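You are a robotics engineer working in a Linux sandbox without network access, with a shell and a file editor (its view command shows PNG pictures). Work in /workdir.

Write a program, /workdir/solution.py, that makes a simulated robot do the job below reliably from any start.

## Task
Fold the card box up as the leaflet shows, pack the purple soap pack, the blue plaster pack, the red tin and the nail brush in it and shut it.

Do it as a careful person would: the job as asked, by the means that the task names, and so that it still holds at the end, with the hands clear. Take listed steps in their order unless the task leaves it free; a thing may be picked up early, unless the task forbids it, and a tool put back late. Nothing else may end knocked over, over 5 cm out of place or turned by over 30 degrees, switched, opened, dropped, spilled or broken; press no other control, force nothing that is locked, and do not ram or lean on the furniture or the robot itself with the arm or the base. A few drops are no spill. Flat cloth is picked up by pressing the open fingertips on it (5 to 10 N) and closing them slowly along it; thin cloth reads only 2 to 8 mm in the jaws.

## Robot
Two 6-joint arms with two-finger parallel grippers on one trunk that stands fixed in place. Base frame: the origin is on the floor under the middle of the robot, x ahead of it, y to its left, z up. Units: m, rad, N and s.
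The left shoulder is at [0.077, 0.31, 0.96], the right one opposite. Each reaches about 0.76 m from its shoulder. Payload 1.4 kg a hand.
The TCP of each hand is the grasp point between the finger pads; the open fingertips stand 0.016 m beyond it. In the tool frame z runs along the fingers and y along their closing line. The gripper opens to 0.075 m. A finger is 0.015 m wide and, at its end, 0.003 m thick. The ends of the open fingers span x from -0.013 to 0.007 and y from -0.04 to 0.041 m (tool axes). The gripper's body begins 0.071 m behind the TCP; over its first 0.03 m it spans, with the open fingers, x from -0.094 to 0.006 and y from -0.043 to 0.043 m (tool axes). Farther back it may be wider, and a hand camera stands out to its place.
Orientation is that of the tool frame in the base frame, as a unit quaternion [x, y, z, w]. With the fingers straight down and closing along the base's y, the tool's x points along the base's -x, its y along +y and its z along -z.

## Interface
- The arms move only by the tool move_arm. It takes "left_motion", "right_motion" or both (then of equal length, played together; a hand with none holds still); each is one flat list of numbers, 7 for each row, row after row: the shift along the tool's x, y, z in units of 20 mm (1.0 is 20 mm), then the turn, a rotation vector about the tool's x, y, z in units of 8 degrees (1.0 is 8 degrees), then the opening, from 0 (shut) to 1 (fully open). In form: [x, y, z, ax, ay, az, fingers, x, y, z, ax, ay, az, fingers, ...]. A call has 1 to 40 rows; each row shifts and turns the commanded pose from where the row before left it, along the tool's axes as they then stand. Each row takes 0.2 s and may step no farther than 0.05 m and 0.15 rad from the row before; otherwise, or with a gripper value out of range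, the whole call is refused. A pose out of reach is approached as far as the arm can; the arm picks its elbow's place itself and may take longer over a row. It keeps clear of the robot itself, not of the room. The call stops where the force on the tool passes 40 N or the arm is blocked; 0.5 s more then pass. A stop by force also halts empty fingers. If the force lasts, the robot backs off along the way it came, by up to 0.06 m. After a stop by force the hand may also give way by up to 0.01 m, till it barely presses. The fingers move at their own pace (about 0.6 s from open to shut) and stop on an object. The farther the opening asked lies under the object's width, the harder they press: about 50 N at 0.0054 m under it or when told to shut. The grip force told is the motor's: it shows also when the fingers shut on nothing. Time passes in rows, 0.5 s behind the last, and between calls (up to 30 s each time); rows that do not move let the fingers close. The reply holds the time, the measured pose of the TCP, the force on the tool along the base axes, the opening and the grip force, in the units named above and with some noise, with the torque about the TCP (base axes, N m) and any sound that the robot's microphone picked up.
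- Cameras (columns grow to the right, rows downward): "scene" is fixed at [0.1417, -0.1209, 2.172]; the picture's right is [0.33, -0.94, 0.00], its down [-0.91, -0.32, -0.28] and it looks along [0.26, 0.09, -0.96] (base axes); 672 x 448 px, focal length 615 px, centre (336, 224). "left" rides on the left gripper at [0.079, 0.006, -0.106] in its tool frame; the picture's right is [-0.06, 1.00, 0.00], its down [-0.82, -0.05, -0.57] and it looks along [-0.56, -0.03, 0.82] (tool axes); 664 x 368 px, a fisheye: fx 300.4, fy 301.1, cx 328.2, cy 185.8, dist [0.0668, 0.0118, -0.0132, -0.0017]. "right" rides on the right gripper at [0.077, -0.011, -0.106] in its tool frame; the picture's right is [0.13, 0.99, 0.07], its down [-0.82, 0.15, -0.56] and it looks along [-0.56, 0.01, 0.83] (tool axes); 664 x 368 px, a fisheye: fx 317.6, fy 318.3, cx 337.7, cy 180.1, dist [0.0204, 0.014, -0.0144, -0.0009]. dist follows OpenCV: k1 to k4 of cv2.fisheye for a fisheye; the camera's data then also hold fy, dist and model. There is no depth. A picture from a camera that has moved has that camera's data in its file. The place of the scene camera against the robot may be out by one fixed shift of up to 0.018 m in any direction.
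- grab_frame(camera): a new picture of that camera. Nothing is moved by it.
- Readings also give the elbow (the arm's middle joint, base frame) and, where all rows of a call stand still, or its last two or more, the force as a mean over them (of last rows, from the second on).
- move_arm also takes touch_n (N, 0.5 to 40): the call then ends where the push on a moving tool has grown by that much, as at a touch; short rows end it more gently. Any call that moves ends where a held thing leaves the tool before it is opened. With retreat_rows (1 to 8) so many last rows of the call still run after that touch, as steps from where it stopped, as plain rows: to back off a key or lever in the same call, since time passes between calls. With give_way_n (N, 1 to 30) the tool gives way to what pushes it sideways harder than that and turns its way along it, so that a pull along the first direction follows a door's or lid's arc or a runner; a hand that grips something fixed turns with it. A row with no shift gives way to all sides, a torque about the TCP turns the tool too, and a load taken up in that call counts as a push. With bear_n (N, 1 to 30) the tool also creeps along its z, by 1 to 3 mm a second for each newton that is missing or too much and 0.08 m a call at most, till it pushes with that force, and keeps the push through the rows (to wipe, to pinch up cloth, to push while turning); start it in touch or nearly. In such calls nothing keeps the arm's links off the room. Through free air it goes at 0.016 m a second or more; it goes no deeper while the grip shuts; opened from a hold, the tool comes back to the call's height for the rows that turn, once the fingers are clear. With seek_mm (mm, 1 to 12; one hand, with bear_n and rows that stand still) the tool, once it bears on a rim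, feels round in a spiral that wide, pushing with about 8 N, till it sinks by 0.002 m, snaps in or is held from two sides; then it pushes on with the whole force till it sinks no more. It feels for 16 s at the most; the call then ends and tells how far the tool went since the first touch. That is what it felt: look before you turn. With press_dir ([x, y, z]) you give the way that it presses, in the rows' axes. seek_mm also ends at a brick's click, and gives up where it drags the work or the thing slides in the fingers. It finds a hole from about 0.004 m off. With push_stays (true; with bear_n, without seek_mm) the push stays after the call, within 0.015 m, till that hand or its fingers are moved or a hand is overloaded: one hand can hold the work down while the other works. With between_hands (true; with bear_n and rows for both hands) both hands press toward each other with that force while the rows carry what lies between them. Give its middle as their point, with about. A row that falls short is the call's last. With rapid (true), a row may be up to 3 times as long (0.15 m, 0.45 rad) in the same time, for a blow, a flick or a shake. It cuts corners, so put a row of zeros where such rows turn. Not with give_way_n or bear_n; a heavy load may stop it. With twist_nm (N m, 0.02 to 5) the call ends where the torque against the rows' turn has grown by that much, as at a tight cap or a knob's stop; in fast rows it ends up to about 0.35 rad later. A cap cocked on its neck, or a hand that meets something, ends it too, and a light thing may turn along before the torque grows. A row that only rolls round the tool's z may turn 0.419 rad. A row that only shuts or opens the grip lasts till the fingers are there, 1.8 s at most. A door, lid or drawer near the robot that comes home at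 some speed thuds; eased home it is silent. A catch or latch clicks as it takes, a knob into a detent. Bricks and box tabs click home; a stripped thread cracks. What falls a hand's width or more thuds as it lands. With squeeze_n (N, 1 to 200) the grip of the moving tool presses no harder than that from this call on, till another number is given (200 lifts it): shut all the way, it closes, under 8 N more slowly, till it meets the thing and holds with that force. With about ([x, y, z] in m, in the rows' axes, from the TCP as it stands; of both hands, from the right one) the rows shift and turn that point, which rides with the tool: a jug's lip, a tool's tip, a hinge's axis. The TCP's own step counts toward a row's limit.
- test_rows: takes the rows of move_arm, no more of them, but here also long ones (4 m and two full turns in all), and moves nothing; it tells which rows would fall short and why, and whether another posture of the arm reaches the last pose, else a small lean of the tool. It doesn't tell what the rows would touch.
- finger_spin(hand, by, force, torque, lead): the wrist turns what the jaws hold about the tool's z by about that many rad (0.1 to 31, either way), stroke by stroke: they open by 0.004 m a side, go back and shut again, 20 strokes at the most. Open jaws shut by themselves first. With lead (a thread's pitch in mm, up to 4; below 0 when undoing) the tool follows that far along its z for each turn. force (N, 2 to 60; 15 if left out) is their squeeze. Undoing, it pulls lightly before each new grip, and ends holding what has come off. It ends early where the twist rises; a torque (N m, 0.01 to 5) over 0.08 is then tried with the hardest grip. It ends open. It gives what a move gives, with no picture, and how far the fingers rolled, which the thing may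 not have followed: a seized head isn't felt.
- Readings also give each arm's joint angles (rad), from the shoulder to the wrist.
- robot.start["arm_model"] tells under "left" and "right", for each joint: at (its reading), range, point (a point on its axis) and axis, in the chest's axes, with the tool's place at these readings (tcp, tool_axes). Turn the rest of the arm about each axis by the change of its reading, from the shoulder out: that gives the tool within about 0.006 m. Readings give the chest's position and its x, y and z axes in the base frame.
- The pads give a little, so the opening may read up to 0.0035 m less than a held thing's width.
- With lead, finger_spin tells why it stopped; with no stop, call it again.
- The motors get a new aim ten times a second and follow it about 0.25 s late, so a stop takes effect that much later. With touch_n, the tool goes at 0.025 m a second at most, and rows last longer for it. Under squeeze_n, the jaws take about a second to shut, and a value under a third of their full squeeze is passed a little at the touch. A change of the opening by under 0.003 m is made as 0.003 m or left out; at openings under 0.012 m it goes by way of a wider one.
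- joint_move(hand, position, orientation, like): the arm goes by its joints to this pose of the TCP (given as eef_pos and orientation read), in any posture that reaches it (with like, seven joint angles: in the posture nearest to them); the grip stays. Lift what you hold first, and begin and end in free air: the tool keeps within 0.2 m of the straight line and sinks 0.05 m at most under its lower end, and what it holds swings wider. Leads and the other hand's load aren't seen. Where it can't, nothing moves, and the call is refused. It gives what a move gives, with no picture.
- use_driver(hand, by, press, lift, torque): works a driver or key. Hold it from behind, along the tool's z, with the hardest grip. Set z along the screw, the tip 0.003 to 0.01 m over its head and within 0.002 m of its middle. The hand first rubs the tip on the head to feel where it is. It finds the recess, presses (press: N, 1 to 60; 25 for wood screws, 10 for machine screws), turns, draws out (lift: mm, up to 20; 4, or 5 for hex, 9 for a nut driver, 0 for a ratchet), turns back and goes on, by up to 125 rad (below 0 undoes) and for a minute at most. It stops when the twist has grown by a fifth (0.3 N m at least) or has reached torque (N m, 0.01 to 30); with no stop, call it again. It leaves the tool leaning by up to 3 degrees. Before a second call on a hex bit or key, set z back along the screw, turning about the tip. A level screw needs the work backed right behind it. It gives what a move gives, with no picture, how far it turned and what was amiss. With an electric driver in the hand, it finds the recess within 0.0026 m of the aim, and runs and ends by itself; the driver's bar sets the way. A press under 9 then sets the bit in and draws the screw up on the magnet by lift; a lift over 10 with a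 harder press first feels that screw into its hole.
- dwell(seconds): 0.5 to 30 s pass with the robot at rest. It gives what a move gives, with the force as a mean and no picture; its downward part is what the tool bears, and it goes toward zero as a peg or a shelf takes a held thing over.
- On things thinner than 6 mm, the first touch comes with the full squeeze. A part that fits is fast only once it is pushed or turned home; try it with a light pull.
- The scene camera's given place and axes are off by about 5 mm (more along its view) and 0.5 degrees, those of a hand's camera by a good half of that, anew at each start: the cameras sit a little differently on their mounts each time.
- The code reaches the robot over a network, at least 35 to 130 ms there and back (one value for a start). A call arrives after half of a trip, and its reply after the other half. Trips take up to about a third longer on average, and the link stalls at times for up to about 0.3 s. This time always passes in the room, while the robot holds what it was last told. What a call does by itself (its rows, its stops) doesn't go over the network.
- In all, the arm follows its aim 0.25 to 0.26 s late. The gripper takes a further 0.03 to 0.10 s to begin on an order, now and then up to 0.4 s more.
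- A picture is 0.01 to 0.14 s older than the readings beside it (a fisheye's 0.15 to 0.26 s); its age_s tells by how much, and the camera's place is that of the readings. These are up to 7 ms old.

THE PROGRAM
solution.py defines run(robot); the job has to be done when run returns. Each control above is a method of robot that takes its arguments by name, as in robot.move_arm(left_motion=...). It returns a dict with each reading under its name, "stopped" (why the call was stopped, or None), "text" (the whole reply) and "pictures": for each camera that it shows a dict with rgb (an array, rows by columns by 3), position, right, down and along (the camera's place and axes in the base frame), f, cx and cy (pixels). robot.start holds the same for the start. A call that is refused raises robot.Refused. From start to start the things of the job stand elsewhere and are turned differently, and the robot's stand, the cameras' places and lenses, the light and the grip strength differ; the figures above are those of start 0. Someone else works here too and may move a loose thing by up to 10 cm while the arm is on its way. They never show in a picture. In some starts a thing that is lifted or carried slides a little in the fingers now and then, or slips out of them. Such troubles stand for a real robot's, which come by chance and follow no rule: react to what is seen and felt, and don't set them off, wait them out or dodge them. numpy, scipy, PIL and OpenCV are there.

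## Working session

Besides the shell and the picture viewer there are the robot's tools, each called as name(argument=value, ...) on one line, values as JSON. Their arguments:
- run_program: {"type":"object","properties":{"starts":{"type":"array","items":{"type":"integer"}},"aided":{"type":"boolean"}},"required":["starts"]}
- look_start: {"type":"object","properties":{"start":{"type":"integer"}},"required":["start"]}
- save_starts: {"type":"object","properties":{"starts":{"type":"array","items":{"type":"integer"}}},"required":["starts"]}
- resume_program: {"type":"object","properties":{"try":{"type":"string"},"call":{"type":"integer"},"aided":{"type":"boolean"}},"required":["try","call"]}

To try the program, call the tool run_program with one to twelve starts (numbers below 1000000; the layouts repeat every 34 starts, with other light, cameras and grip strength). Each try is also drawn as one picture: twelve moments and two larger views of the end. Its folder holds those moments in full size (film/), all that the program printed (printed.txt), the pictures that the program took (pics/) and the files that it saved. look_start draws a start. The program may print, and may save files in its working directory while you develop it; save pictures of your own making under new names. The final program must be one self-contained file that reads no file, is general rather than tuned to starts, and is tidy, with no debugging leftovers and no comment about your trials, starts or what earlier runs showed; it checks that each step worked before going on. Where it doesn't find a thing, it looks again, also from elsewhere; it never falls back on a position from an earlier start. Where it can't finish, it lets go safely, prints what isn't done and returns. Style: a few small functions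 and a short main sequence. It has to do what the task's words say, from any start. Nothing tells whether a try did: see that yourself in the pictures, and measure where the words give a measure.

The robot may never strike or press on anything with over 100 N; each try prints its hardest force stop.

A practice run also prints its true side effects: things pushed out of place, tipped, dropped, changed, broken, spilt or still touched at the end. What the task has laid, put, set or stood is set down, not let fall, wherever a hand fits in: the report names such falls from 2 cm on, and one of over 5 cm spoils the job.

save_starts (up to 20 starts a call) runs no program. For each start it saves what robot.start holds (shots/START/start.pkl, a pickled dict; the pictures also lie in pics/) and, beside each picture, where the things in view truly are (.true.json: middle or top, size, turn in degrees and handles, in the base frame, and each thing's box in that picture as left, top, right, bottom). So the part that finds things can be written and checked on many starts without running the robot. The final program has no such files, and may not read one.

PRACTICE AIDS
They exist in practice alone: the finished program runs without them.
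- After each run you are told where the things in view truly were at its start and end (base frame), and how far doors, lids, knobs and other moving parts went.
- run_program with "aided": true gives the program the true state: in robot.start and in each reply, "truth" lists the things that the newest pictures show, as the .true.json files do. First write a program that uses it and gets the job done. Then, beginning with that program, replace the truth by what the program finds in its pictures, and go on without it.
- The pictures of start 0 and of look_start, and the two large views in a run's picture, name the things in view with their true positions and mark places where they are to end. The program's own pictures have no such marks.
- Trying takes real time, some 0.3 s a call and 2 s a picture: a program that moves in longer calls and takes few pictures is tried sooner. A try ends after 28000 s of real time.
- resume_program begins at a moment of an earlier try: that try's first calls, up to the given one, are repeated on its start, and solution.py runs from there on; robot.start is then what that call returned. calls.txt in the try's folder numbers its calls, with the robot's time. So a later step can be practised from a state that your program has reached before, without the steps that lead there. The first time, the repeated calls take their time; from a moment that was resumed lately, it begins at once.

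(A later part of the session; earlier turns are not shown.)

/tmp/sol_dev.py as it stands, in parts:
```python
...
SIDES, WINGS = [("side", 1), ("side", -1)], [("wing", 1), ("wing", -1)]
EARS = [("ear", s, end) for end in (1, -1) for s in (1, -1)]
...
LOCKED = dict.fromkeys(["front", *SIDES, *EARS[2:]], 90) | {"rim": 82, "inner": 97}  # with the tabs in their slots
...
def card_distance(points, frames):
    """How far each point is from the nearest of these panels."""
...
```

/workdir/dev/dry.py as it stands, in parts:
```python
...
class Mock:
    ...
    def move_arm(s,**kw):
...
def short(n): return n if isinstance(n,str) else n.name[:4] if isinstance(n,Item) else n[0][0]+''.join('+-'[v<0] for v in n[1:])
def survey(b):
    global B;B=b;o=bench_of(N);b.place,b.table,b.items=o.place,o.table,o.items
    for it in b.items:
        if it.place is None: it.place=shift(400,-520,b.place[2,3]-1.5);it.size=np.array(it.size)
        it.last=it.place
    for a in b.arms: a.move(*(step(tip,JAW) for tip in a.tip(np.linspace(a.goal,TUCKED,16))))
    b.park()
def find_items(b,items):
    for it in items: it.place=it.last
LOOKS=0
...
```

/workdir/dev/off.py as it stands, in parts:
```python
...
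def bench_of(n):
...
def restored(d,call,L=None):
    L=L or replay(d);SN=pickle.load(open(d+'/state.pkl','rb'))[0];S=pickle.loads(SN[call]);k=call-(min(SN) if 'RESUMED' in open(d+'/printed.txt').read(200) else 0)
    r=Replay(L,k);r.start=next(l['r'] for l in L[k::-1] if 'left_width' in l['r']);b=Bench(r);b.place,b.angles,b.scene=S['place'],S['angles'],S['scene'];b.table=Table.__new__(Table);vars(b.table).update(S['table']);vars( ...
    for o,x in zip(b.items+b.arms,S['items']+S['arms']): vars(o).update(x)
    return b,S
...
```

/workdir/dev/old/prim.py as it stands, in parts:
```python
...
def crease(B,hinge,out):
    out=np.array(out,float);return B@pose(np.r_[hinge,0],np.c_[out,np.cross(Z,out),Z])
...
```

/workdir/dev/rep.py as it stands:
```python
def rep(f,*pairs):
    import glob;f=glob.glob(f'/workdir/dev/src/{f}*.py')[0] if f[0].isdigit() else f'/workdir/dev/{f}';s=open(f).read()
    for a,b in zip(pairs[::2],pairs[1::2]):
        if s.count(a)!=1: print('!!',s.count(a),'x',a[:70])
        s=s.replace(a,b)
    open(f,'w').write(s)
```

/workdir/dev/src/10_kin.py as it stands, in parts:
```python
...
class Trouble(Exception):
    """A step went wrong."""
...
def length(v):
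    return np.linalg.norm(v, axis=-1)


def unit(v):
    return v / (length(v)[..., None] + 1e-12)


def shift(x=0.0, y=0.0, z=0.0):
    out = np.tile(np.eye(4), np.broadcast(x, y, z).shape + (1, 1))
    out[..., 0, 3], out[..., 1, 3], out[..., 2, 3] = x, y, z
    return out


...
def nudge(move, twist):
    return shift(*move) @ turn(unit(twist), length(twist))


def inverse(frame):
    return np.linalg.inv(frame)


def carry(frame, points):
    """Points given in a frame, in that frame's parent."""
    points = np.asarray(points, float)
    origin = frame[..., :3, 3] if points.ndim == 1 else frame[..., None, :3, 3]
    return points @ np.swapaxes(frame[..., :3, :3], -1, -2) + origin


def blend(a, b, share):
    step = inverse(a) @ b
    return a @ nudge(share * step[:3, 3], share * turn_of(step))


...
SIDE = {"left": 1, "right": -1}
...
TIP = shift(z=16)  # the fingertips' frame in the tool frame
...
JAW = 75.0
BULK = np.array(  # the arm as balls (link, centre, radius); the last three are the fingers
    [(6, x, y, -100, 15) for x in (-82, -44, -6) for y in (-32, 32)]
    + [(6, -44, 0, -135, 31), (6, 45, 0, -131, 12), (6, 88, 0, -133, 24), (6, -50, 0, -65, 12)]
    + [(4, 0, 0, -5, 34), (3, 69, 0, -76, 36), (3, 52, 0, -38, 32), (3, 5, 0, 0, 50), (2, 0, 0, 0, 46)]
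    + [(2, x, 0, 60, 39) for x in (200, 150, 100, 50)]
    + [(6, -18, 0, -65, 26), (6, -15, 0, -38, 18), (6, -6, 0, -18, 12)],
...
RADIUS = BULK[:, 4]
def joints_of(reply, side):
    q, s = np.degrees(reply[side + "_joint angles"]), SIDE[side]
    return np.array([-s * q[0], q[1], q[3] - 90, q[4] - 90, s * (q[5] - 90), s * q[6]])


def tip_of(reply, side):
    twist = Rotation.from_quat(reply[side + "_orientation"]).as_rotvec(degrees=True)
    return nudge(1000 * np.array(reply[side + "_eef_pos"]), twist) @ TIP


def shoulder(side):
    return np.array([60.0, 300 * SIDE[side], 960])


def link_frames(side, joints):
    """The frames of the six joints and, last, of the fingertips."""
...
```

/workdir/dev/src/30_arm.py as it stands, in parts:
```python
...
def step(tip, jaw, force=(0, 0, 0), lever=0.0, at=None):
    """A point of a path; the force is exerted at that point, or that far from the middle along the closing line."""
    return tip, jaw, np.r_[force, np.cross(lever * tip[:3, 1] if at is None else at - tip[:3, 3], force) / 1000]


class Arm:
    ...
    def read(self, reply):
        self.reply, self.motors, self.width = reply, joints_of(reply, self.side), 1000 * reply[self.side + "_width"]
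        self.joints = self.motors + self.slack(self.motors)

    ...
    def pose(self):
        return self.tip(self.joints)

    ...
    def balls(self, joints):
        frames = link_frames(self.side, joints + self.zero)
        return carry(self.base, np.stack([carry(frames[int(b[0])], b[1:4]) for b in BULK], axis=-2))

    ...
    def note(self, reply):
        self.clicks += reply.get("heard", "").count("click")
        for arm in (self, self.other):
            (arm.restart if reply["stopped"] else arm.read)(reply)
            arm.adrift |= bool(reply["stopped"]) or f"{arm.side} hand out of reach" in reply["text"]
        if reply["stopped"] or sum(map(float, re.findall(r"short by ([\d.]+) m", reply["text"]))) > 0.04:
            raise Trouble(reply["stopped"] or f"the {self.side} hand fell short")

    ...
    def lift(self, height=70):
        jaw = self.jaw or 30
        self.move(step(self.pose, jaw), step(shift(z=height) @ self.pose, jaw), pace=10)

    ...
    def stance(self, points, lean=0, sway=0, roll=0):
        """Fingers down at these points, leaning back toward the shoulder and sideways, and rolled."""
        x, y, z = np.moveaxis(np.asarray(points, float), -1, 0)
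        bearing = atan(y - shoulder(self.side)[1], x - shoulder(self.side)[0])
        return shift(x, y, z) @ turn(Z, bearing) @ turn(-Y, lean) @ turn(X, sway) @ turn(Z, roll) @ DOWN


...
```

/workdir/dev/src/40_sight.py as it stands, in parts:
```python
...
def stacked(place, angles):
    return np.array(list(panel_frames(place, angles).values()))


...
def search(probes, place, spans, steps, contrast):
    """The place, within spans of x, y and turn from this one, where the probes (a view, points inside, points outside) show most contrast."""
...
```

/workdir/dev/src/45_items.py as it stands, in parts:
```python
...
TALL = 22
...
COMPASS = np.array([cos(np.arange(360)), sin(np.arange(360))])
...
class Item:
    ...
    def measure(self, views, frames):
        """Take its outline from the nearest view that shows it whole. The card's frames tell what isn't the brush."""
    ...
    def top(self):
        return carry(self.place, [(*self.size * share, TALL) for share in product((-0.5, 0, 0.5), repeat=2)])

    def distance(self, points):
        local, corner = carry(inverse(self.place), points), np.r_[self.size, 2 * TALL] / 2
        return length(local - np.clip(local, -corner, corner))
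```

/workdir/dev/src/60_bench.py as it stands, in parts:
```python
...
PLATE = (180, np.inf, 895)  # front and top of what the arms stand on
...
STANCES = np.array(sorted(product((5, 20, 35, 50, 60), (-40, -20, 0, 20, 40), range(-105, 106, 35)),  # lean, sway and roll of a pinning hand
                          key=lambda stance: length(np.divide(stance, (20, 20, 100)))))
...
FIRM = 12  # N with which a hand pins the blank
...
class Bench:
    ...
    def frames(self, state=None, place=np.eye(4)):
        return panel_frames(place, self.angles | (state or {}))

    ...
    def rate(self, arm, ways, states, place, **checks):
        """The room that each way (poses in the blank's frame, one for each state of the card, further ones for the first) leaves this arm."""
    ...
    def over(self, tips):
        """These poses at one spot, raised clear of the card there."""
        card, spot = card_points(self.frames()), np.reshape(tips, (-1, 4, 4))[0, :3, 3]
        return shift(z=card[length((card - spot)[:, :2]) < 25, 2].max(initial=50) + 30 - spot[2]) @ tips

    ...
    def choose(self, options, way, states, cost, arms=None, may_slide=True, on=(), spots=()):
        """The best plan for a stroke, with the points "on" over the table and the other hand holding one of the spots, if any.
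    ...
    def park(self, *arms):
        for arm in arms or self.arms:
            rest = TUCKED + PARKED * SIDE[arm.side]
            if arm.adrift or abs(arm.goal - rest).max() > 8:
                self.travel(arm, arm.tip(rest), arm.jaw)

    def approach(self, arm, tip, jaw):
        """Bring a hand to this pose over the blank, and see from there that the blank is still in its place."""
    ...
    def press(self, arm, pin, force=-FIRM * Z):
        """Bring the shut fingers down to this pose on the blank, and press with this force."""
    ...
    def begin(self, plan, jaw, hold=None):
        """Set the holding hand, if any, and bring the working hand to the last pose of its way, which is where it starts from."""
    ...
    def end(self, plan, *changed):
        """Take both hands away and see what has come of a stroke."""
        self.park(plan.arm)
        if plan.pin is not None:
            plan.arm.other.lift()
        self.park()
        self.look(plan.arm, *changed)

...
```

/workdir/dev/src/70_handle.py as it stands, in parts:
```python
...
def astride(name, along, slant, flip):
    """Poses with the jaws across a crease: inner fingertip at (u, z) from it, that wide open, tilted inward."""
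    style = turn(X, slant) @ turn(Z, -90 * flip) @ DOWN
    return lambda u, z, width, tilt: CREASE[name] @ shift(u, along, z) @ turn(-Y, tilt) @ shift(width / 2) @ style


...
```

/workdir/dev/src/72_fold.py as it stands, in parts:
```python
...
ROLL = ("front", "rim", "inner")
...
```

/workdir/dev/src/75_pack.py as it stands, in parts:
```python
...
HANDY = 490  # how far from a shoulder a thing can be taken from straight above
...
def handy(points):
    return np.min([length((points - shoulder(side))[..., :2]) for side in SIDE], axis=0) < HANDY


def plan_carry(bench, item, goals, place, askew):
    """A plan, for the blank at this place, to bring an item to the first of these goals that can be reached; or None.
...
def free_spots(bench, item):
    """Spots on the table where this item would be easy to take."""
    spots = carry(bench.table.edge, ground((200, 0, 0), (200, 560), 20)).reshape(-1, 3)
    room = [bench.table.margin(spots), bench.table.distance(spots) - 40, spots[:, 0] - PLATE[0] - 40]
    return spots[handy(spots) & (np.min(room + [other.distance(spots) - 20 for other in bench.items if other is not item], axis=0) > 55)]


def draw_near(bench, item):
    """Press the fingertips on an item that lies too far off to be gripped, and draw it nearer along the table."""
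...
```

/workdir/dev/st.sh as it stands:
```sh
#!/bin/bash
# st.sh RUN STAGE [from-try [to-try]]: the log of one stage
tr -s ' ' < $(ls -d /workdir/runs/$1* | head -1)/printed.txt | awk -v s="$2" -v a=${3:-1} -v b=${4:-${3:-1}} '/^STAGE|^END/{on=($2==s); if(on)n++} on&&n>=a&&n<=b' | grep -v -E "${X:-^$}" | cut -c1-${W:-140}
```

View /workdir/v/m.png

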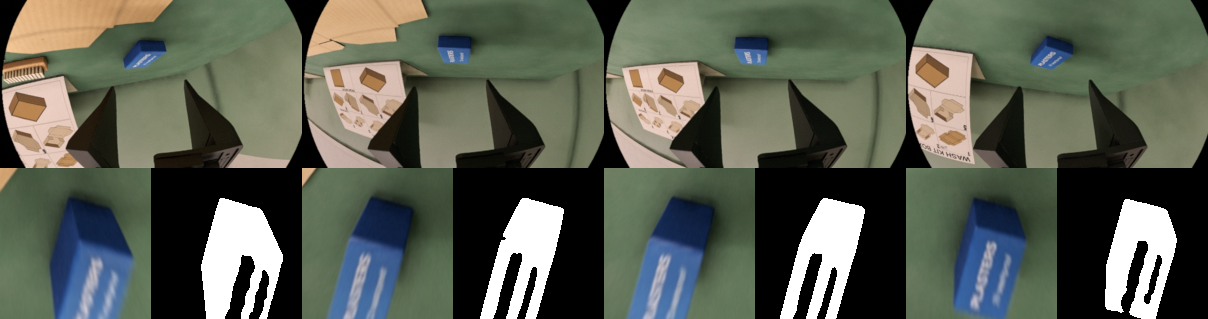

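```bash
cd /workdir/dev; cat > /tmp/a.py <<'E'
exec(open('/workdir/dev/off.py').read())
o=[]
for n in range(34):
    b=bench_of(n)
    for it in b.items:
        if it.place is not None:
            d=min(length((it.place[:3,3]-shoulder(s))[:2]) for s in SIDE);o.append((int(d),n,it.name[:2],int(it.place[1,3])))
print(np.histogram([x[0] for x in o],[0,490,530,560,590,620,650,800])[0],[x for x in sorted(o) if x[0]>620])
E
./py /tmp/a.py | tr -d "'" | tr -d ','; sed -n '41,$p' dry.py; X='withdraw' W=150 ./st.sh 091_start102 14 1 | sed 's/ fr=.*#//'; W=130 ./st.sh 091_start109 2 | sed -n '/#270/,$p'
```

```text
[87 10 12 11  6  5  5] [(632 17 ti 75) (633 15 na -351) (636 31 pl 400) (644 33 so -201) (646 1 ti 274) (657 23 ti 259) (663 24 pl 234) (666 24 na 44) (670 10 pl 30) (695 29 na 191)]
    globals()[name]=h
def _sl(g,b,p): say(f'[{CUR}>{p[0,3]:.0f},{p[1,3]:.0f}/{yaw(p):.0f}]');g(b,p)
def _as(g,b,it,p): g(b,it,p);it.last=it.place;say(f'({short(it)} {it.place[0,3]:.0f},{it.place[1,3]:.0f})' if VERB else f'({short(it)})')
def until(b,done,task,stroke,*args):
    global CUR;CUR=stroke.__name__[:5]+(' '+short(args[0]) if args else '')
    if not done() or stroke is flatten: clear_table(b,[b.place]);stroke(b,*args)
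wrapf('slide',_sl);wrapf('set_aside',_as)
_tr=Bench.travel;_mv=Arm.move
def move(a,*p,**k):
    if k.get('pace')==45:
        r=B.room(a,a.solve(np.array([s[0] for s in p]))[0],B.place,avoid=a.other.balls(a.other.joints))
        if r.min()<0: say(f'!room {CUR} {r[0]:.0f} {r.min():.0f} {r[-1]:.0f}')
    _mv(a,*p,**k)
Arm.move=move
if VERB:
    _ch=Bench.choose
    def ch(b,*a,**k): p=_ch(b,*a,**k);say('\n',CUR,p.arm.side[0],p.option,round(p.score),'' if p.pin is None else p.pin[:3,3]);return p
    Bench.choose=ch
Bench.withdraw=lambda b:say('FAIL',CUR,[f'{f.name}' for f in traceback.extract_tb(sys.exc_info()[2])][-4:],sys.exc_info()[1])
import io,contextlib
if __name__=='__main__':
  for N in map(int,sys.argv[1:]):
    OUT.clear();LOOKS=0;CUR='';t0=time.time();m=Mock(N)
    with contextlib.redirect_stdout(io.StringIO()):
        try: run(m)
        except Exception: say('CRASH',CUR,[(f.name,f.lineno) for f in traceback.extract_tb(sys.exc_info()[2])][-3:],repr(sys.exc_info()[1])[:100])
    print(N,f'{time.time()-t0:.0f}s',*([f'robot {m.t:.0f}s calls {m.calls} looks {LOOKS}'] if VERB else []),*OUT,flush=True)
STAGE 14 roll_front in t995 #415 box=473,65/144 fr=40 ri=50 in=1 s+=86 w+=1 e++=89 e+-=89 s-=74 e-+=92 e--=72
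 SLIDE 473,66/145 > 440,60/162
 chose __init__ l s+ 0 0 1 sc14 0s
 look #420 moved -1,0/0 z745.6 err -2,1/0.0 1s
 take #421 |l 100,-4,27 e1,-4,1 F-1,2,-5 w38.2
 grip #422 box=471,66/145 s+=90 |l 99,-5,27 e-1,-5,0 F0,2,-5 w2.1
 lead #423 box=445,55/161 s+=89 |l 112,47,27 e-5,-5,1 F0,2,-4 w2.1
 release #424 s+=86 |l 97,-2,72 e2,-3,-3 F0,1,-3 w30.1
 look #429 moved -7,0/-0 z745.7 err 0,-1/-0.2 1s
 chose roll_front l -20 1 sc14 pin 0,30,2 23s
 look #434 moved -3,1/-0 z745.5 err -2,0/-0.4 1s
 press #435 |r 3,33,11 e3,3,-2 F0,0,1 w1.3
 press #436 |r 3,30,2 e3,0,1 F0,-1,-10 w1.3
 travel #437 box=446,55/161 |l 0,-193,95 e0,-2,-5 F-1,0,0 w50.1
 look #441 moved 1,-2/0 z746.3 err -2,-2/-0.1 1s
 roll_front #442 |l -1,-174,47 e-1,-3,-3 F-1,1,-1 w50.1
 roll_front #443 |l 1,-138,46 e1,-2,-4 F-1,1,0 w56.2
 roll_front #444 fr=68 ri=54 e--=82 |l 2,-98,55 e2,-3,-5 F-1,2,-1 w56.2
 roll_front #445 fr=82 ri=57 in=2 e--=94 |l 2,-80,54 e2,-4,-4 F-2,3,-3 w56.2
 roll_front #446 fr=86 ri=76 in=7 e+-=92 s-=82 e--=106 |l 3,-73,42 e3,0,7 F-3,2,-9 w56.3
 roll_front #447 fr=81 ri=94 in=10 s+=90 e+-=89 s-=91 e--=96 |l 2,-71,39 e2,0,7 F-3,2,-12 w38.7
 roll_front #448 fr=82 ri=87 in=26 e--=94 |l 3,-72,40 e3,1,13 F-5,3,-17 w30.7
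 >> #449 stopped in row 3 (left hand): the held thing left the tool; the commanded pose is now the measured one
 roll_front #450 fr=86 ri=84 in=49 s-=90 e--=89 |r 3,32,2 e4,0,1 F0,-1,-10 w1.3
 roll_front #451 fr=87 ri=86 in=48 |l 3,-72,37 e3,2,13 F-4,1,-9 w22.9
 roll_front #451 |l 3,-72,37 e3,2,13 F-4,1,-9 w22.9
 roll_front #452 ri=88 in=46 |l 3,-69,38 e0,3,1 F0,1,1 w23.0
 roll_front #453 fr=90 ri=98 in=59 e+-=92 e--=91 |l -1,-68,16 e-1,5,9 F-2,2,-9 w23.0
 insist #454 e+-=91 e--=90 |l -1,-67,16 e-1,5,9 F-2,1,-10 w23.0
 insist #455 |l -2,-67,15 e-2,6,8 F-2,1,-12 w23.4
 insist #456 e+-=90 |l -2,-67,15 e-2,6,8 F-2,1,-13 w23.4
 insist #457 |l -2,-66,15 e-2,6,8 F-2,1,-14 w23.5
 insist #458 |l -2,-66,14 e-2,7,7 F-2,1,-16 w23.7
 insist #459 |l -2,-66,13 e-2,7,6 F-2,1,-16 w23.8
 insist #460 |l -2,-66,13 e-2,7,6 F-2,1,-18 w23.8
 insist #461 |l -2,-66,12 e-2,7,5 F-1,1,-19 w24.2
 >> #462 left hand out of reach, approached as far as the arm can: row 3 (row 3: the arm would meet the other arm; short by 0.033 m and 0.087 rad)
 roll_front #462 in=60 |l 0,-67,12 e3,-1,0 F0,0,0 w24.0
 roll_front #463 fr=89 ri=85 in=79 s+=89 s-=89 |l -1,-71,11 e-1,8,7 F-2,-1,-7 w18.9
 lift #464 ri=82 in=84 |r 4,36,64 e1,4,-7 F0,1,2 w1.3
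 travel #465 ri=78 in=91 s+=88 s-=88 |r -65,-88,94 e-4,0,12 F0,-2,1 w1.3
 look #470 ri=77 in=92 moved 3,1/-0 z744.7 err 2,0/-0.1 ri=82(77) in=97(92) 1s
 press #471 ri=76 in=94 |r -60,-87,58 e0,2,-6 F0,0,0 w1.3
 press #472 ri=75 in=95 |r -61,-88,56 e-1,1,4 F0,-1,-4 w1.0
 seat_tabs #473 in=96 |r -60,-88,56 e0,0,4 F0,0,-10 w0.5
 grip #474 |l -3,-74,12 e0,6,6 F-2,-1,-7 w14.7
 seat_tabs #475 |r -60,-88,57 e0,0,4 F0,0,-13 w0.2
 grip #476 ri=74 in=97 |l -4,-74,12 e-1,6,6 F-2,-1,-7 w14.7
 seat_tabs #477 |r -60,-88,57 e0,0,5 F0,0,-14 w0.2
 grip #478 in=98 |l -3,-74,11 e0,6,6 F-2,-1,-7 w14.2
 seat_tabs #479 |r -59,-88,56 e1,0,4 F0,-1,-17 w0.0
 grip #480 |l -3,-74,10 e0,6,5 F-1,-1,-6 w14.4
 seat_tabs #481 |r -60,-88,57 e1,0,5 F0,-1,-17 w0.0
 grip #482 ri=73 in=100 |l -3,-74,10 e0,5,5 F-1,-1,-5 w13.8
 seat_tabs #483 |r -58,-87,55 e2,1,3 F0,-1,-21 w0.0
 grip #484 box=446,56/161 |l -4,-74,8 e-1,5,2 F0,-1,-4 w14.2
 seat_tabs #485 ri=72 |r -58,-87,55 e2,1,3 F0,-1,-21 w0.0
 grip #486 ri=73 |l 2,-73,0 e5,6,-6 F1,-1,0 w16.3
 lift #487 ri=72 |r -61,-82,80 e-3,6,-25 F1,1,1 w1.3
 release #488 ri=74 in=98 |l 1,-73,1 e4,6,-5 F1,-1,0 w16.5
 release #489 box=439,68/162 fr=52 ri=56 in=58 s+=86 e+-=88 s-=85 e-+=91 |l 42,-85,54 e19,-6,-22 F-1,1,5 w75.0
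 look #497 moved 8,-7/2 z745.7 in~64 s+~85 s-~86 e+-~82 e--~76 BAD err -1,3/0.1 ri=51(56) in=64(58) e+-=82(88) e--=76(90) 5s
 meet_edge #270 |r 136,-41,3 e-1,-1,1 F0,0,-4 w50.5
 meet_edge #271 box=389,-97/0 |r 116,-42,1 e-1,-2,-1 F-1,0,-1 w50.5
 crack #272 |r 125,-42,1 e2,-2,1 F0,0,-23 w50.5
 grip #273 |r 124,-42,1 e1,-2,1 F0,0,-23 w49.5
 crack #274 s+=5 |r 124,-42,3 e1,-2,1 F2,1,-26 w49.5
 crack #275 s+=14 |r 122,-42,6 e-1,-2,-1 F2,1,-24 w49.0
 >> #276 stopped in row 6 (right hand): the force on the tool passed its limit at 40 N (the readings are from after the stop); the
 crack #276 box=388,-97/0 s+=2 |r 121,-44,7 e0,0,0 F0,0,0 w46.0
fold ('side', 1): stopped in row 6 (right hand): the force on the tool passed its limit at 40 N (the readings are from after the s
 withdraw #277 box=385,-96/-1 |r 121,-44,10 e0,0,3 F2,1,-3 w65.5
 withdraw #278 box=384,-96/-1 |r 98,-44,84 e-3,-1,-6 F2,1,-2 w75.0
 look #286 moved -4,3/-1 z749.6 err -2,1/0.2 1s
```

```bash
cd /workdir/dev; cat > /tmp/a.py <<'E'
exec(open('/workdir/dev/off.py').read())
for run,ks in (('091_start102',(206,462,525,539)),('090_start110',(263,678))):
  L=pickle.load(open(f'/workdir/runs/{run}/log.pkl','rb'))
  for k in ks:
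    l=L[k];t=[x for x in l['r']['text'].split('\n') if 'short' in x];s='left' if 'left_motion' in l['kw'] else 'right';R=np.reshape(l['kw'][s+'_motion'],(-1,7))
    print(k,t if k==206 else t[0][55:],len(R),(20*length(R[:,:3]))[-6:],'dt',round(l['r']['time_s']-next(x['r']['time_s'] for x in L[k-1::-1] if x['r'].get('time_s')),1))
E
./py /tmp/a.py; for s in 090_start103 090_start104 090_start110 091_start109 091_start126 091_start112 091_start114 091_start117; do echo $s; ./st.sh $s 14 | grep -v -E "look|lift|travel" | awk '/w2[34]\.[0-9]$/{buf=$0;next} {buf=buf"\n"$0} /click/{print buf; exit}' | sed 's/ #[0-9]*//;s/box=[^ ]* //;s/[se][+-][+-]*=[0-9]* //g' | grep -v "^ press |" | cut -c1-75; done
```

```text
206 ['right hand out of reach, approached as far as the arm can: row 20 (row 20: the arm would meet the other arm; short by 0.038 m and 0.052 rad)'] 26 [37.   9.5  8.8  8.2  7.6  0. ] dt 4.6
462 n: row 3 (row 3: the arm would meet the other arm; short by 0.033 m and 0.087 rad) 4 [35.6 35.6 35.6  0. ] dt 1.2
525 n: row 4 (row 4: the arm would meet the other arm; short by 0.009 m and 0.052 rad) 5 [28.   6.1  5.4  8.8  0. ] dt 1.4
539 n: row 1 (row 1: the arm can't take that pose from this posture; short by 0.0 m and 0.052 rad) 3 [0. 0. 0.] dt 2.2
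263 an: row 4 (row 4: the arm would meet the robot's body; short by 0.029 m and 0.087 rad) 5 [ 6.2  6.2 35.8 35.8  0. ] dt 1.4
678 an: row 16 (row 16: the arm would meet the other arm; short by 0.017 m and 0.035 rad) 18 [ 3.1  3.3  3.3 22.6 13.7  0. ] dt 3.9
090_start103
 roll_front |r -1,-65,2 e-1,0,-1 F0,0,0 w23.4
 roll_front fr=90 ri=71 in=110 |r 0,-73,2 e0,5,-2 F1,-1,-1 w8.6
 press ri=72 |l -63,-90,57 e-4,-2,3 F1,0,-5 w1.9
 seat_tabs |l -64,-90,57 e-4,-2,3 F1,0,-10 w1.6
 >> heard: click, click
090_start104
 roll_front |r -4,-68,5 e0,1,0 F0,0,0 w23.5
 roll_front fr=90 ri=70 in=110 |r -4,-75,4 e-4,3,0 F1,-1,-1 w8.6
 press in=109 |l -44,-89,58 e3,0,4 F0,0,-4 w1.9
 seat_tabs |l -45,-89,57 e2,0,3 F0,0,-9 w1.7
 grip ri=80 in=99 ba=-1 |r 0,-78,2 e0,-1,-2 F0,0,1 w12.5
 >> heard: click, click
090_start110
 roll_front |l 1,-67,3 e0,1,-1 F0,0,0 w23.5
 roll_front fr=90 ri=71 in=109 |l 1,-75,3 e1,4,-1 F0,-1,-3 w8.6
 seat_tabs |r 69,-87,56 e1,0,2 F1,1,-7 w1.9
 >> heard: click, click
091_start109
 roll_front |r -1,-68,3 e0,1,-1 F0,0,0 w23.5
 roll_front fr=90 ri=71 in=109 |r 0,-75,3 e0,3,-1 F0,-1,-1 w8.5
 press ri=72 in=108 ba=-1 |l -53,-88,57 e-1,1,2 F0,-1,-4 w2.2
 seat_tabs ri=73 |l -53,-89,58 e-1,0,4 F0,-1,-10 w1.8
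 >> heard: click, click
091_start126
 roll_front |r -3,-71,31 e0,1,0 F0,2,0 w23.2
 roll_front fr=89 ri=78 in=86 |r -3,-69,4 e-3,3,-3 F0,1,-2 w22.8
 roll_front in=87 |r -3,-69,3 e0,0,-1 F0,0,0 w22.8
 roll_front fr=90 ri=71 in=109 |r -3,-76,3 e-3,2,-1 F1,-1,-1 w8.7
 seat_tabs ri=73 |l -51,-90,57 e1,-2,2 F0,0,-9 w1.1
 grip ri=80 in=99 |r -2,-79,3 e-1,-6,-2 F0,1,-1 w12.5
 >> heard: click, click
091_start112
 roll_front |r 0,-73,1 e-1,0,-3 F0,0,1 w23.7
 roll_front fr=90 ri=71 in=109 |r 0,-79,1 e0,-1,-3 F0,0,-2 w8.6
 press ri=72 |l -48,-87,56 e4,2,2 F0,-1,-5 w1.6
 seat_tabs in=108 |l -47,-88,57 e5,1,3 F-1,-1,-10 w1.0
 >> heard: click, click
091_start114
 roll_front |r -1,-70,9 e-1,0,0 F0,0,-1 w23.3
 roll_front fr=90 ri=71 in=109 |r 0,-77,9 e0,1,5 F0,0,-5 w8.8
 press ri=73 ba=-1 |l -54,-89,57 e-2,0,3 F1,-1,-5 w1.1
 seat_tabs in=107 |l -55,-90,57 e-3,-1,2 F1,-2,-10 w0.7
 >> heard: click, click
091_start117
 roll_front |l 1,-69,5 e1,-1,-1 F0,0,0 w23.2
 roll_front fr=90 ri=71 in=109 |l 1,-75,5 e1,3,1 F-1,0,-4 w8.6
 press in=107 |r -60,-86,58 e0,2,5 F0,-1,-5 w2.6
 seat_tabs |r -62,-86,58 e-2,2,6 F0,-1,-10 w2.2
 >> heard: click, click
```

```bash
cd /workdir/dev; cat > /tmp/a.py <<'E'
exec(open('/workdir/dev/off.py').read())
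for run,ks in (('091_start102',(206,)),):
  L=pickle.load(open(f'/workdir/runs/{run}/log.pkl','rb'))
  for k in ks:
    l=L[k];s='right';R=np.reshape(l['kw'][s+'_motion'],(-1,7));T=tip_of(L[k-1]['r'],s)@inverse(TIP)
    for r in R: T=T@nudge(r[:3]*20,r[3:6]*8)
    print((tip_of(l['r'],s)-T@TIP)[:3,3])
E
./py /tmp/a.py; X='withdraw|insist' W=120 ./st.sh 091_start102 14 2 | sed 's/ fr=.*#//' | grep -v -E "^ (grip|seat_tabs) #5[34]"; W=200 ./st.sh 091_start102 9 | tail -9;  W=200 ./st.sh 091_start102 12 | tail -9
```

```text
[ 14.4 -49.4  53.6]
STAGE 14 roll_front in t1131 #497 box=439,68/162 fr=52 ri=56 in=58 s+=86 w+=1 e++=89 e+-=88 s-=85 e-+=91 e--=90
 chose roll_front l -20 1 sc14 pin 0,30,2 0s
 travel #498 e--=84 |r 3,30,80 e3,0,0 F-1,0,0 w1.3
 look #502 moved -2,-2/-0 z744.7 err -3,1/-0.1 ri=51(56) in=63(58) e+-=83(88) e--=76(84) 1s
 press #503 |r 2,30,11 e2,0,-3 F0,0,2 w1.3
 press #504 |r 2,28,3 e2,-2,2 F0,-2,-11 w1.1
 travel #505 box=439,69/162 |l -1,-150,80 e-1,1,-3 F0,-1,1 w49.9
 look #509 moved 2,1/0 z745.5 err -1,2/0.1 ri=51(56) in=63(58) e+-=82(88) e--=76(84) 1s
 roll_front #510 |l 1,-131,31 e1,0,-2 F0,0,0 w49.9
 roll_front #511 fr=56 in=56 s-=84 e--=87 |l 2,-97,35 e2,0,2 F0,1,-1 w56.2
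 roll_front #512 fr=70 ri=55 e+-=95 s-=86 e--=104 |l 1,-81,32 e1,-2,2 F-1,3,-3 w56.2
 roll_front #513 fr=76 in=59 s+=90 e+-=103 s-=91 e--=110 |l 2,-68,29 e2,0,4 F-1,2,-4 w54.4
 roll_front #514 fr=77 s-=87 e--=88 |l 2,-72,33 e2,1,-2 F0,-1,-3 w54.4
 >> #515 stopped in row 5 (left hand): the held thing left the tool; the commanded pose is now the measured one
 roll_front #516 fr=80 ri=50 in=70 s+=92 e+-=100 e--=89 |r 0,27,3 e1,-3,2 F0,-1,-11 w1.1
 roll_front #517 fr=79 ri=53 in=72 s+=91 e+-=93 s-=89 |l 1,-74,33 e1,-3,2 F-1,0,-5 w37.4
 roll_front #517 |l 1,-74,33 e1,-3,2 F-1,0,-5 w37.4
 >> #520 stopped in row 4 (left hand): the held thing left the tool; the commanded pose is now the measured one
 roll_front #521 fr=86 ri=62 in=81 s+=90 e+-=89 |r 2,26,2 e3,-3,2 F0,-1,-9 w1.3
 roll_front #522 ri=63 in=79 s+=89 s-=89 |l 1,-75,27 e1,-2,0 F-1,0,-5 w29.8
 roll_front #522 |l 1,-75,27 e1,-2,0 F-1,0,-5 w29.8
 roll_front #523 box=439,69/163 fr=88 ri=73 in=85 e+-=90 e--=90 |l 2,-75,24 e2,-1,0 F-1,1,-3 w21.8
 roll_front #524 ri=74 in=82 |l 2,-72,25 e0,3,0 F1,1,3 w22.6
 >> #525 left hand out of reach, approached as far as the arm can: row 4 (row 4: the arm would meet the other arm; short
 roll_front #525 ri=80 s+=88 s-=88 |l 1,-72,13 e1,0,6 F-3,3,-12 w22.2
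 roll_front #528 |l 3,-73,10 e2,-1,1 F-1,1,-6 w22.2
 roll_front #529 ri=76 in=95 |l 3,-76,9 e3,3,5 F-3,1,-13 w15.8
 lift #530 ri=74 in=97 |r 2,27,64 e1,2,-8 F0,0,0 w1.3
 travel #531 fr=90 ri=70 in=104 |r 64,-87,102 e-2,-2,20 F-1,-4,-3 w1.3
 look #535 in=107 moved -1,-1/0 z744.9 err -1,1/-0.0 ri=81(70) in=97(107) 1s
 press #536 in=108 ba=-1 |r 64,-87,81 e-2,-2,18 F-1,-4,-2 w1.3
 press #537 box=439,69/162t1 |r 66,-84,59 e-1,1,7 F0,-1,-4 w1.1
 >> #539 left hand out of reach, approached as far as the arm can: row 1 (row 1: the arm can't take that pose from this 
 seat_tabs #550 |r 71,-86,56 e5,-1,5 F-1,-1,-21 w0.0
 grip #551 |l 1,-78,11 e1,-1,7 F-2,1,-9 w15.7
 lift #552 box=434,56/171t3 ri=69 in=107 |r 76,-62,71 e5,24,-36 F1,1,4 w1.6
 release #553 box=433,56/171t4 |l 9,-66,13 e9,12,9 F-5,0,-17 w16.3
 >> #554 left hand out of reach, approached as far as the arm can: row 1 (row 1: the arm would meet the other arm; short
 release #554 |l 10,-65,12 e-16,12,-63 F11,-4,23 w16.3
 >> #555 heard: thud
 travel #555 box=409,279/-172 in=62 s+=86 e+-=88 s-=87 soap=476,433,749/158 |l 247,-320,257 e8,5,-4 F-1,2,-7 w75.0
 lift #557 ri=53 |r 67,-94,237 e-1,2,18 F-2,-6,-4 w1.3
 travel #558 fr=53 |r -33,542,269 e-5,-3,5 F-1,1,-3 w1.3
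 look #563 e--=85 moved 9,53/-41 z745.3 in~64 s+~8 s-~82 e+-~76 e--~88 BAD err 31,259/-67.0 fr=87(53) s+=8(86) e+-=76(88
 grip #363 box=483,59/145 s-=86 |r -97,29,30 e2,4,0 F0,-1,-1 w1.9
 look #368 moved -1,2/-0 z745.3 err -3,3/-0.4 1s
 TRIM -7,-11,2
 fold_ear #369 e--=2 |l -126,-113,25 e4,1,-3 F0,0,-1 w0.0
 fold_ear #370 box=477,62/145 s-=84 e--=116 |l -71,-70,37 e-5,-15,5 F-3,3,-3 w0.0
 fold_ear #372 e--=73 |l -72,-101,77 e1,2,-4 F0,0,0 w0.0
 travel #373 box=478,61/145 |l 376,-209,259 e-2,-1,0 F0,0,1 w0.0
 lift #374 s-=83 |r -84,38,94 e2,1,-4 F0,0,0 w29.6
 look #379 moved 15,9/1 z746.3 e--~74 s-~83 err 0,-1/0.1 1s
 look #385 moved 0,1/0 z746.3 err 0,1/0.1 1s
 take #386 |l 100,-46,13 e2,-1,-3 F1,1,2 w36.0
 grip #387 box=476,63/145 |l 99,-46,13 e1,-1,-3 F1,1,2 w2.1
 lead #388 box=524,137/147t89 fr=89 ri=1 in=1 ba=-2 e+-=90 s-=75 e--=89 |l 98,-104,35 e0,-6,-2 F0,2,-3 w2.2
 lead #390 box=494,97/146t54 fr=54 ba=-1 s+=87 e--=77 |l 104,-76,36 e6,-2,-3 F-1,1,-3 w2.1
 lead #391 box=469,66/145 fr=50 ba=0 e--=75 |l 107,-46,13 e9,-1,-3 F1,2,3 w2.1
 release #392 |l 107,-47,14 e9,-2,-3 F1,2,3 w2.9
 release #393 s+=86 |l 102,-3,52 e1,-3,-2 F0,2,2 w29.8
 look #399 moved 10,0/-1 z745.6 fr~50 s+~85 s-~75 err -1,0/-0.6 1s
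```

```bash
cd /workdir/dev; cat > /tmp/a.py <<'E'
exec(open('/workdir/dev/off.py').read())
for run,ks in (('091_start102',(206,462,525,531,554)),('090_start110',(678,))):
  d=f'/workdir/runs/{run}';L=pickle.load(open(d+'/log.pkl','rb'));b,S=restored(d,184 if '102' in run else 214,L)
  for k in ks:
    J=[joints_of(L[k]['r'],a.side) for a in b.arms]
    for real in (1,0):
        B=[a.balls(j) if real else np.stack([carry(link_frames(a.side,j)[int(x[0])],x[1:4]) for x in BULK]) for a,j in zip(b.arms,J)]
        G=length(B[0][:,None]-B[1])-RADIUS[:,None]-RADIUS;i,j=np.unravel_index(G.argmin(),G.shape);print(k,real,int(G.min()),BULK[i],BULK[j],*([] if real else [x.round() for x in J]))
E
./py /tmp/a.py | tr -s ' '; grep -o '!room [^ ]* [^ ]* [-0-9]* [-0-9]* [-0-9]*' /tmp/dry.txt | awk '{k=$2" "$3; n[k]++; v[k]=v[k]" "$5"/"$6} END{for(k in n)print k,n[k],v[k]}'
```

```text
206 1 41 [ 2. 50. 0. 60. 39.] [ 3. 69. 0. -76. 36.]
206 0 28 [ 2. 100. 0. 60. 39.] [ 3. 69. 0. -76. 36.] [-28. 67. -38. -57. 1. 92.] [ 52. 22. 21. -79. -20. 30.]
462 1 5 [ 3. 69. 0. -76. 36.] [ 3. 69. 0. -76. 36.]
462 0 0 [ 3. 69. 0. -76. 36.] [ 3. 69. 0. -76. 36.] [-25. 39. 13. -77. 2. 8.] [ 39. 51. -6. -66. 1. -32.]
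525 1 12 [ 3. 69. 0. -76. 36.] [ 3. 69. 0. -76. 36.]
525 0 6 [ 3. 69. 0. -76. 36.] [ 3. 69. 0. -76. 36.] [-23. 36. 18. -79. -1. 7.] [ 41. 52. -7. -66. 1. -32.]
531 1 -4 [ 6. 45. 0. -131. 12.] [ 6. -6. 0. -18. 12.]
531 0 -4 [ 6. 45. 0. -131. 12.] [ 6. -6. 0. -18. 12.] [-22. 36. 19. -80. -1. 6.] [ 56. 39. 20. -115. -19. -102.]
554 1 15 [ 6. -6. -32. -100. 15.] [ 6. -15. 0. -38. 18.]
554 0 4 [ 6. 45. 0. -131. 12.] [ 6. -15. 0. -38. 18.] [-23. 36. 19. -78. -3. 7.] [ 56. 38. 21. -107. -17. -100.]
678 1 31 [ 3. 69. 0. -76. 36.] [ 3. 5. 0. 0. 50.]
678 0 26 [ 3. 69. 0. -76. 36.] [ 6. 88. 0. -133. 24.] [-50. 51. -8. -63. -21. -71.] [ 14. 34. 22. -82. -2. -109.]
roll_ inner 33  -14/-3 -17/-4 -17/-4 -11/-9 -16/-4 -17/-4 -17/-4 -7/-2 -20/-14 -8/-2 -17/-4 -16/-4 -6/-2 -16/-4 -16/-4 -17/-4 -17/-4 -16/-4 -8/-2 -7/-2 -16/-4 -16/-4 -16/-4 -13/-9 -8/-2 -16/-4 -16/-4 -17/-4 -11/-9 -8/-2 -12/-9 -8/-2 -17/-4
tip_o s+ 1  -21/-21
tip_o s- 1  -30/-6
```

```bash
cd /workdir/dev; for s in /workdir/runs/09[01]*; do grep -m1 "^STAGE 14" $s/printed.txt | cut -d' ' -f8-; done; cat > /tmp/ed.py <<'E'
import sys;sys.path.insert(0,'/workdir/dev')
from rep import rep
rep('10','''    + [(2, x, 0, 60, 39) for x in (200, 150, 100, 50)]
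''','''    + [(2, x, 0, 60, 39) for x in (200, 150, 100, 50)] + [(1, 0, 0, z, 42) for z in (200, 140)]
''')
rep('30','''            (arm.restart if reply["stopped"] else arm.read)(reply)
            arm.adrift |= bool(reply["stopped"]) or f"{arm.side} hand out of reach" in reply["text"]
        if reply["stopped"] or sum(map(float, re.findall(r"short by ([\\d.]+) m", reply["text"]))) > 0.04:
            raise Trouble(reply["stopped"] or f"the {self.side} hand fell short")
''','''            (arm.restart if reply["stopped"] else arm.read)(reply)
            arm.adrift |= bool(reply["stopped"])
        if reply["stopped"]:
            raise Trouble(reply["stopped"])
''',
'''    rows, first = {arm: [] for arm in aims}, next(iter(aims))
''','''    rows, trail, first = {arm: [] for arm in aims}, {arm: [arm.aim] for arm in aims}, next(iter(aims))
''',
'''            arm.aim, arm.jaw = aim, jaw
''','''            trail[arm] += list(arm.aim @ inverse(TIP) @ marks[1:] @ TIP)
            arm.aim, arm.jaw = aim, jaw
''',
'''        first.note(reply)
''','''        first.note(reply)
        if short := re.search(r"(\\w+) hand out of reach.*?\\(row (\\d+).*?short by ([\\d.]+) m", reply["text"]):
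            return cut_short(trail, short[1], k + int(short[2]), 1000 * float(short[3]), options)


def cut_short(trail, side, row, lack, options):
    """A call ended in this row, with one hand lacking that much. If the aims are nearly reached, that will do."""
    for arm, aims in trail.items():
        stride = length((aims[row] - aims[row - 1])[:3, 3])
        arm.aim, arm.adrift = blend(aims[row], aims[row - 1], (arm.side == side) * lack / max(stride, lack, 1)), True
    if any(length((arm.aim - aims[-1])[:3, 3]) > 40 for arm, aims in trail.items()):
        for arm in trail:
            arm.goal = arm.joints
        raise Trouble(f"the {side} hand fell short")
    arm.note(arm.robot.move_arm(**{arm.side + "_motion": [0] * 6 + [min(arm.jaw / JAW, 1)] for arm in trail}, **options))
''')
rep('60','''- 70 + np.maximum(balls[..., 2] - 1060, 0),''','''- 70 + np.maximum(balls[..., 2] - 1060, 200 * (BULK[:count, 0] == 1)),''',
'''            gaps.append((length(balls[..., None, None, :] - avoid.reshape(-1, len(RADIUS), 3)) - RADIUS).min((-1, -2)) - 15)
''','''            gaps.append(arm_distance(balls, avoid) - 15)
''',
'''class Bench:''','''def arm_distance(points, balls):
    """How far these points are from an arm, given by its balls in any number of postures."""
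    return (length(points[..., None, None, :] - balls.reshape(-1, len(RADIUS), 3)) - RADIUS).min((-1, -2))


class Bench:''',
'''                score = np.min([self.rate(arm, np.repeat(tips, len(states), 1), states, place, fingers=fingers, avoid=avoid),
                                self.rate(arm, self.over(tips), [{}], place), (length(np.maximum(aimed - PLATE, 0)) - RADIUS).min(-1) + 15], axis=0)
''','''                gaps = np.minimum(length(np.maximum(aimed - PLATE, 0)) + 15, np.inf if avoid is None else arm_distance(aimed, avoid))
                score = np.min([self.rate(arm, np.repeat(tips, len(states), 1), states, place, fingers=fingers, avoid=avoid),
                                self.rate(arm, self.over(tips), [{}], place), (gaps - RADIUS).min(-1)], axis=0)
''',
'''    def press(self, arm, pin, force=-FIRM * Z):
        """Bring the shut fingers down to this pose on the blank, and press with this force."""''','''    def press(self, arm, pin, force=-FIRM * Z, back=0):
        """Bring the shut fingers down to this pose on the blank, from that far back, and press with this force."""''',
'''self.approach(arm, self.over(pin), 2)''','''self.approach(arm, self.over(pin) @ shift(z=-back), 2)''',
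'''        for arm in self.arms:
            if arm.pose[2, 3] < self.place[2, 3] + 250:
                with suppress(Trouble, self.robot.Refused):
                    arm.move(step(arm.pose, arm.jaw), step(arm.pose, min(arm.width + 20, JAW)), pace=8)
                    arm.move(*(step(shift(z=20) @ arm.target @ shift(z=-back), JAW) for back in (10, 65)), pace=12, squeeze_n=200)
''','''        low = [arm for arm in self.arms if arm.pose[2, 3] < self.place[2, 3] + 250]
        for arm in (arm for arm in self.arms * 2 if arm in low):
            with suppress(Trouble, self.robot.Refused):
                arm.move(step(arm.pose, min(arm.jaw, arm.width)), step(arm.pose, min(arm.width + 20, JAW)), pace=8)
                arm.move(*(step(shift(z=20) @ arm.target @ shift(z=-back), JAW) for back in (10, 65)), pace=12, squeeze_n=200)
                low.remove(arm)
''')
rep('72','''        return tips + [shift(*crease[:3, :3] @ (out, 0, up)) @ tips[0] for out, up in ((35, 0), (55, 50))]

    plan = bench.choose(product((-20, 0, 20), (1, -1)), way, [dict(zip(ROLL, stage)) for stage in stages], lambda slant, flip: abs(slant) / 5,
''','''        foot = astride("front", 0, *option)(-21, 7, 24, 0)
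        return tips + [foot] + [shift(*crease[:3, :3] @ (out, 0, up)) @ tips[0] for out, up in ((35, 0), (55, 50))]

    states = [dict(zip(ROLL, stage)) for stage in stages] + [LOCKED]
    plan = bench.choose(product((-20, 0, 20), (1, -1)), way, states, lambda slant, flip: abs(slant) / 5,
''',
'''step(bench.place @ astride("front", 0, *plan.option)(-21, 7, 24, 0), 24,''','''step(bench.place @ plan.way[-3], 24,''',
'''    bench.end(plan, name, *SIDES, *EARS[2:])''','''    bench.end(plan._replace(pin=None), name, *SIDES, *EARS[2:])''',
'''    bench.press(arm, pin, -4 * Z)''','''    bench.press(arm, pin, -4 * Z, 50)''',
'''    arm.lift(50)
''','''    arm.move(step(arm.pose, 2), step(shift(z=10) @ arm.pose, 2), step(shift(z=35) @ arm.pose @ shift(z=-50), 2), pace=10)
    bench.park(arm)
''')
rep('45','(75, 75), 1)','(120, 120), 1)','labels[50:100, 50:100]','labels[95:145, 95:145]')
rep('75','''def handy(points):
    return np.min([length((points - shoulder(side))[..., :2]) for side in SIDE], axis=0) < HANDY
''','''def handy(points, reach=HANDY):
    return np.min([length((points - shoulder(side))[..., :2]) for side in SIDE], axis=0) < reach
''',
'''    start = item.place[:3, 3]
    lanes = np.linspace(start, free_spots(bench, item), 8)[1:]
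    room = [card_distance(lanes, bench.frames(place=bench.place))] + [other.distance(lanes) for other in bench.items if other is not item]
    move = shift(*lanes[-1, np.argmin(length(lanes[-1] - start) - 5 * np.minimum(np.min(room, axis=(0, 1)), 50))] - start)
    arm = min(bench.arms, key=lambda arm: length(carry(move, start) - shoulder(arm.side)))

    def way(*stance):
        tip = arm.stance(start + (TALL - 2) * Z, *stance)
        return inverse(bench.place) @ [tip, move @ tip, shift(z=50) @ move @ tip, shift(z=60) @ tip]

    plan = bench.choose(STANCES, way, [{}], lambda lean, sway, roll: lean / 10 + abs(sway) / 10 + abs(roll) / 50, [arm], False)
    bench.begin(plan, 16)
    first, last = bench.place @ plan.way[:2]
    place, item.place = item.place, None
    arm.move(step(first, 16), step(first, 16, -4 * Z), step(last, 16, 2.5 * unit(move[:3, 3]) - 4 * Z), pace=8)
    arm.lift(50)
    item.place = move @ place
''','''    start = item.place[:3, 3]

    def way(arm, heading, *stance):
        tip, move = arm.stance(start + (TALL - 2) * Z, *stance), shift(*90 * COMPASS[:, heading])
        return inverse(bench.place) @ [tip, move @ tip, shift(z=50) @ move @ tip, shift(z=60) @ tip @ shift(z=-30)]

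    def worth(arm, heading):
        lane = carry(shift(*np.outer(COMPASS[:, heading], (30, 60, 90))), start)
        room = [card_distance(lane, bench.frames(place=bench.place)), bench.table.distance(lane) - 30]
        room += [other.distance(lane) for other in bench.items if other is not item]
        return 5 * min(np.min(room), 50) - length(lane[-1] - shoulder(arm.side))

    headings = [(arm, max(range(0, 360, 10), key=partial(worth, arm))) for arm in bench.arms]
    plan = bench.choose([(*heading, *stance) for heading in headings for stance in STANCES], way, [{}],
                        lambda arm, heading, lean, sway, roll: lean / 10 + abs(sway) / 10 + abs(roll) / 20, may_slide=False)
    bench.begin(plan, 16)
    look_closely(bench, item)
    first, last = shift(*item.place[:3, 3] + (TALL - 2) * Z - (bench.place @ plan.way[0])[:3, 3]) @ bench.place @ plan.way[:2]
    item.place = None
    plan.arm.move(step(shift(z=15) @ first, 16), step(first, 16), step(first, 16, -4 * Z), step(last, 16, unit((last - first)[:3, 3]) - 4 * Z), pace=8)
    plan.arm.lift(50)
    bench.park()
    find_items(bench, [item])
''',
'''def set_down(bench''','''def look_closely(bench, item):
    """Measure an item in the last view from the hand."""
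    if not item.measure(bench.views[:1], stacked(bench.place, bench.angles)):
        item.place = None
        raise Trouble(f"the {item.name} isn't where it was")


def set_down(bench''',
'''            if not item.measure(bench.views[:1], stacked(bench.place, bench.angles)):
                item.place = None
                raise Trouble(f"the {item.name} isn't where it was")
    pick''','''            look_closely(bench, item)
    pick''',
'''    if not plan_carry(bench, item, inverse(bench.place) @ goals, bench.place, askew):
        draw_near(bench, item)
''','''    for _ in range(3):
        if plan_carry(bench, item, inverse(bench.place) @ goals, bench.place, askew):
            break
        draw_near(bench, item)
''',
'''    """Set aside what lies too near to the blank in these places."""
    for item in bench.items:
        if not item.packed and min(card_distance(item.top(), bench.frames(place=place)).min() for place in places) < APART:
''','''    """Set aside what lies too near to the blank in these places, or so far off that the box would bar the way to it."""
    for item in bench.items:
        gap = min(card_distance(item.top(), bench.frames(place=place)).min() for place in places)
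        if not item.packed and (gap < APART or not handy(item.place[:3, 3], REMOTE)):
''',
'''APART = 45''','''REMOTE = 620  # and how far with the hand leaning back a little
APART = 45''')
E
./py /tmp/ed.py; sed -i 's/^    for it in items: it.place=it.last/    for it in items: it.last=it.place=shift(*LASTMOVE)@it.last/; s/^    _mv(a,\*p,\*\*k)/    if sys._getframe(1).f_code.co_name=="draw_near": globals()["LASTMOVE"]=(p[-1][0]-p[1][0])[:3,3];say("draw",LASTMOVE[:2].round())\n    _mv(a,*p,**k)/' dry.py; sed -i 's/^    b.park()$/    b.park()\n    if os.environ.get("Z"):\n        for a in b.arms: a.zero[3]=5;a.base=shift(20)/' dry.py; for n in 10 29; do ./py dry.py $n & done; wait; for n in 26 1; do ./py dry.py $n & done; wait; W=120 X='withdraw|fr~' ./st.sh 090_start103 23 1 2 | sed 's/ fr=.*//' | head -12
```

```text
fr=33 ri=55 in=1 s+=82 e++=90 e+-=87 s-=86 e-+=91 e--=88
fr=32 ri=58 in=2 s+=85 e++=90 e+-=86 s-=88 w-=42 e-+=93 e--=85
fr=37 ri=53 in=1 s+=86 e++=90 e+-=84 s-=81 e-+=93 e--=84
fr=40 ri=50 in=1 s+=86 w+=1 e++=89 e+-=89 s-=74 e-+=92 e--=72
fr=33 ri=58 in=1 s+=81 e++=92 e+-=82 s-=86 w-=45 e-+=92 e--=85
fr=31 ri=57 in=1 s+=82 e++=91 e+-=83 s-=87 w-=40 e-+=92 e--=83
fr=36 ri=50 in=-1 s+=82 e++=89 e+-=84 s-=87 w-=44 e-+=92 e--=87
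fr=33 ri=55 in=1 s+=88 w+=32 e++=92 e+-=82 s-=82 e-+=91 e--=82
fr=31 ri=58 in=2 s+=81 e++=92 e+-=83 s-=88 w-=45 e-+=92 e--=88
29 1s (nail) [raise s+>400,-90/-6] FAIL raise s+ ['set_down', 'move', 'move', 'together'] out of the left hand's reach
10 185s (plas) (nail) [raise s+>400,-60/-6] [tip_o s->460,-30/10] [fold_ e++>420,-60/10] [fold_ e-->380,-60/2] [tip_o front>420,-60/18] !room roll_ inner 51 -0 -0 !room roll_ inner -1 -1 49 [tip_o back>460,-60/34] [twist flap>420,-60/2]
1 162s (soap) (tin) [raise s+>380,-60/2] [tip_o s->460,-60/10] [fold_ e++>420,-60/10] [fold_ e-->380,-60/2] [tip_o front>420,-60/18] !room roll_ inner 51 -0 -0 !room roll_ inner -1 -1 49 [tip_o back>440,-60/26] [twist flap>420,-60/2]
26 191s (nail) [tip_o s->460,-90/10] FAIL tip_o s- ['set_down', 'move', 'move', 'together'] out of the left hand's reach
STAGE 23 pack tin t1716 #746 box=420,-72/-6
 look #752 moved 0,-3/-0 z741.6 err 0,1/0.0 2s
pack the tin: the tin isn't where it was
STAGE 23 pack tin t1735 #759 box=420,-72/-6
 ASIDE tin 708,268/77
 look #779 moved 0,-2/0 z742.3 err 0,-2/0.0 2s
 set_down #781 |l 244,378,32 e-2,1,-2 F-2,0,2 w74.9
 set_down #782 |l 242,378,5 e-3,1,-3 F-1,0,1 w74.9
 grip #783 tin=706,273,751/-13 |l 242,379,1 e-3,2,-7 F-1,0,2 w50.2
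 set_down #784 tin=526,403,770/17t1 |l 48,485,21 e-6,-2,-5 F0,0,2 w50.2
 set_down #785 tin=523,403,751/17 |l 45,485,1 e-9,-3,-6 F0,0,0 w50.2
 grip #786 |l 45,484,1 e-9,-3,-6 F0,0,-1 w59.2
```

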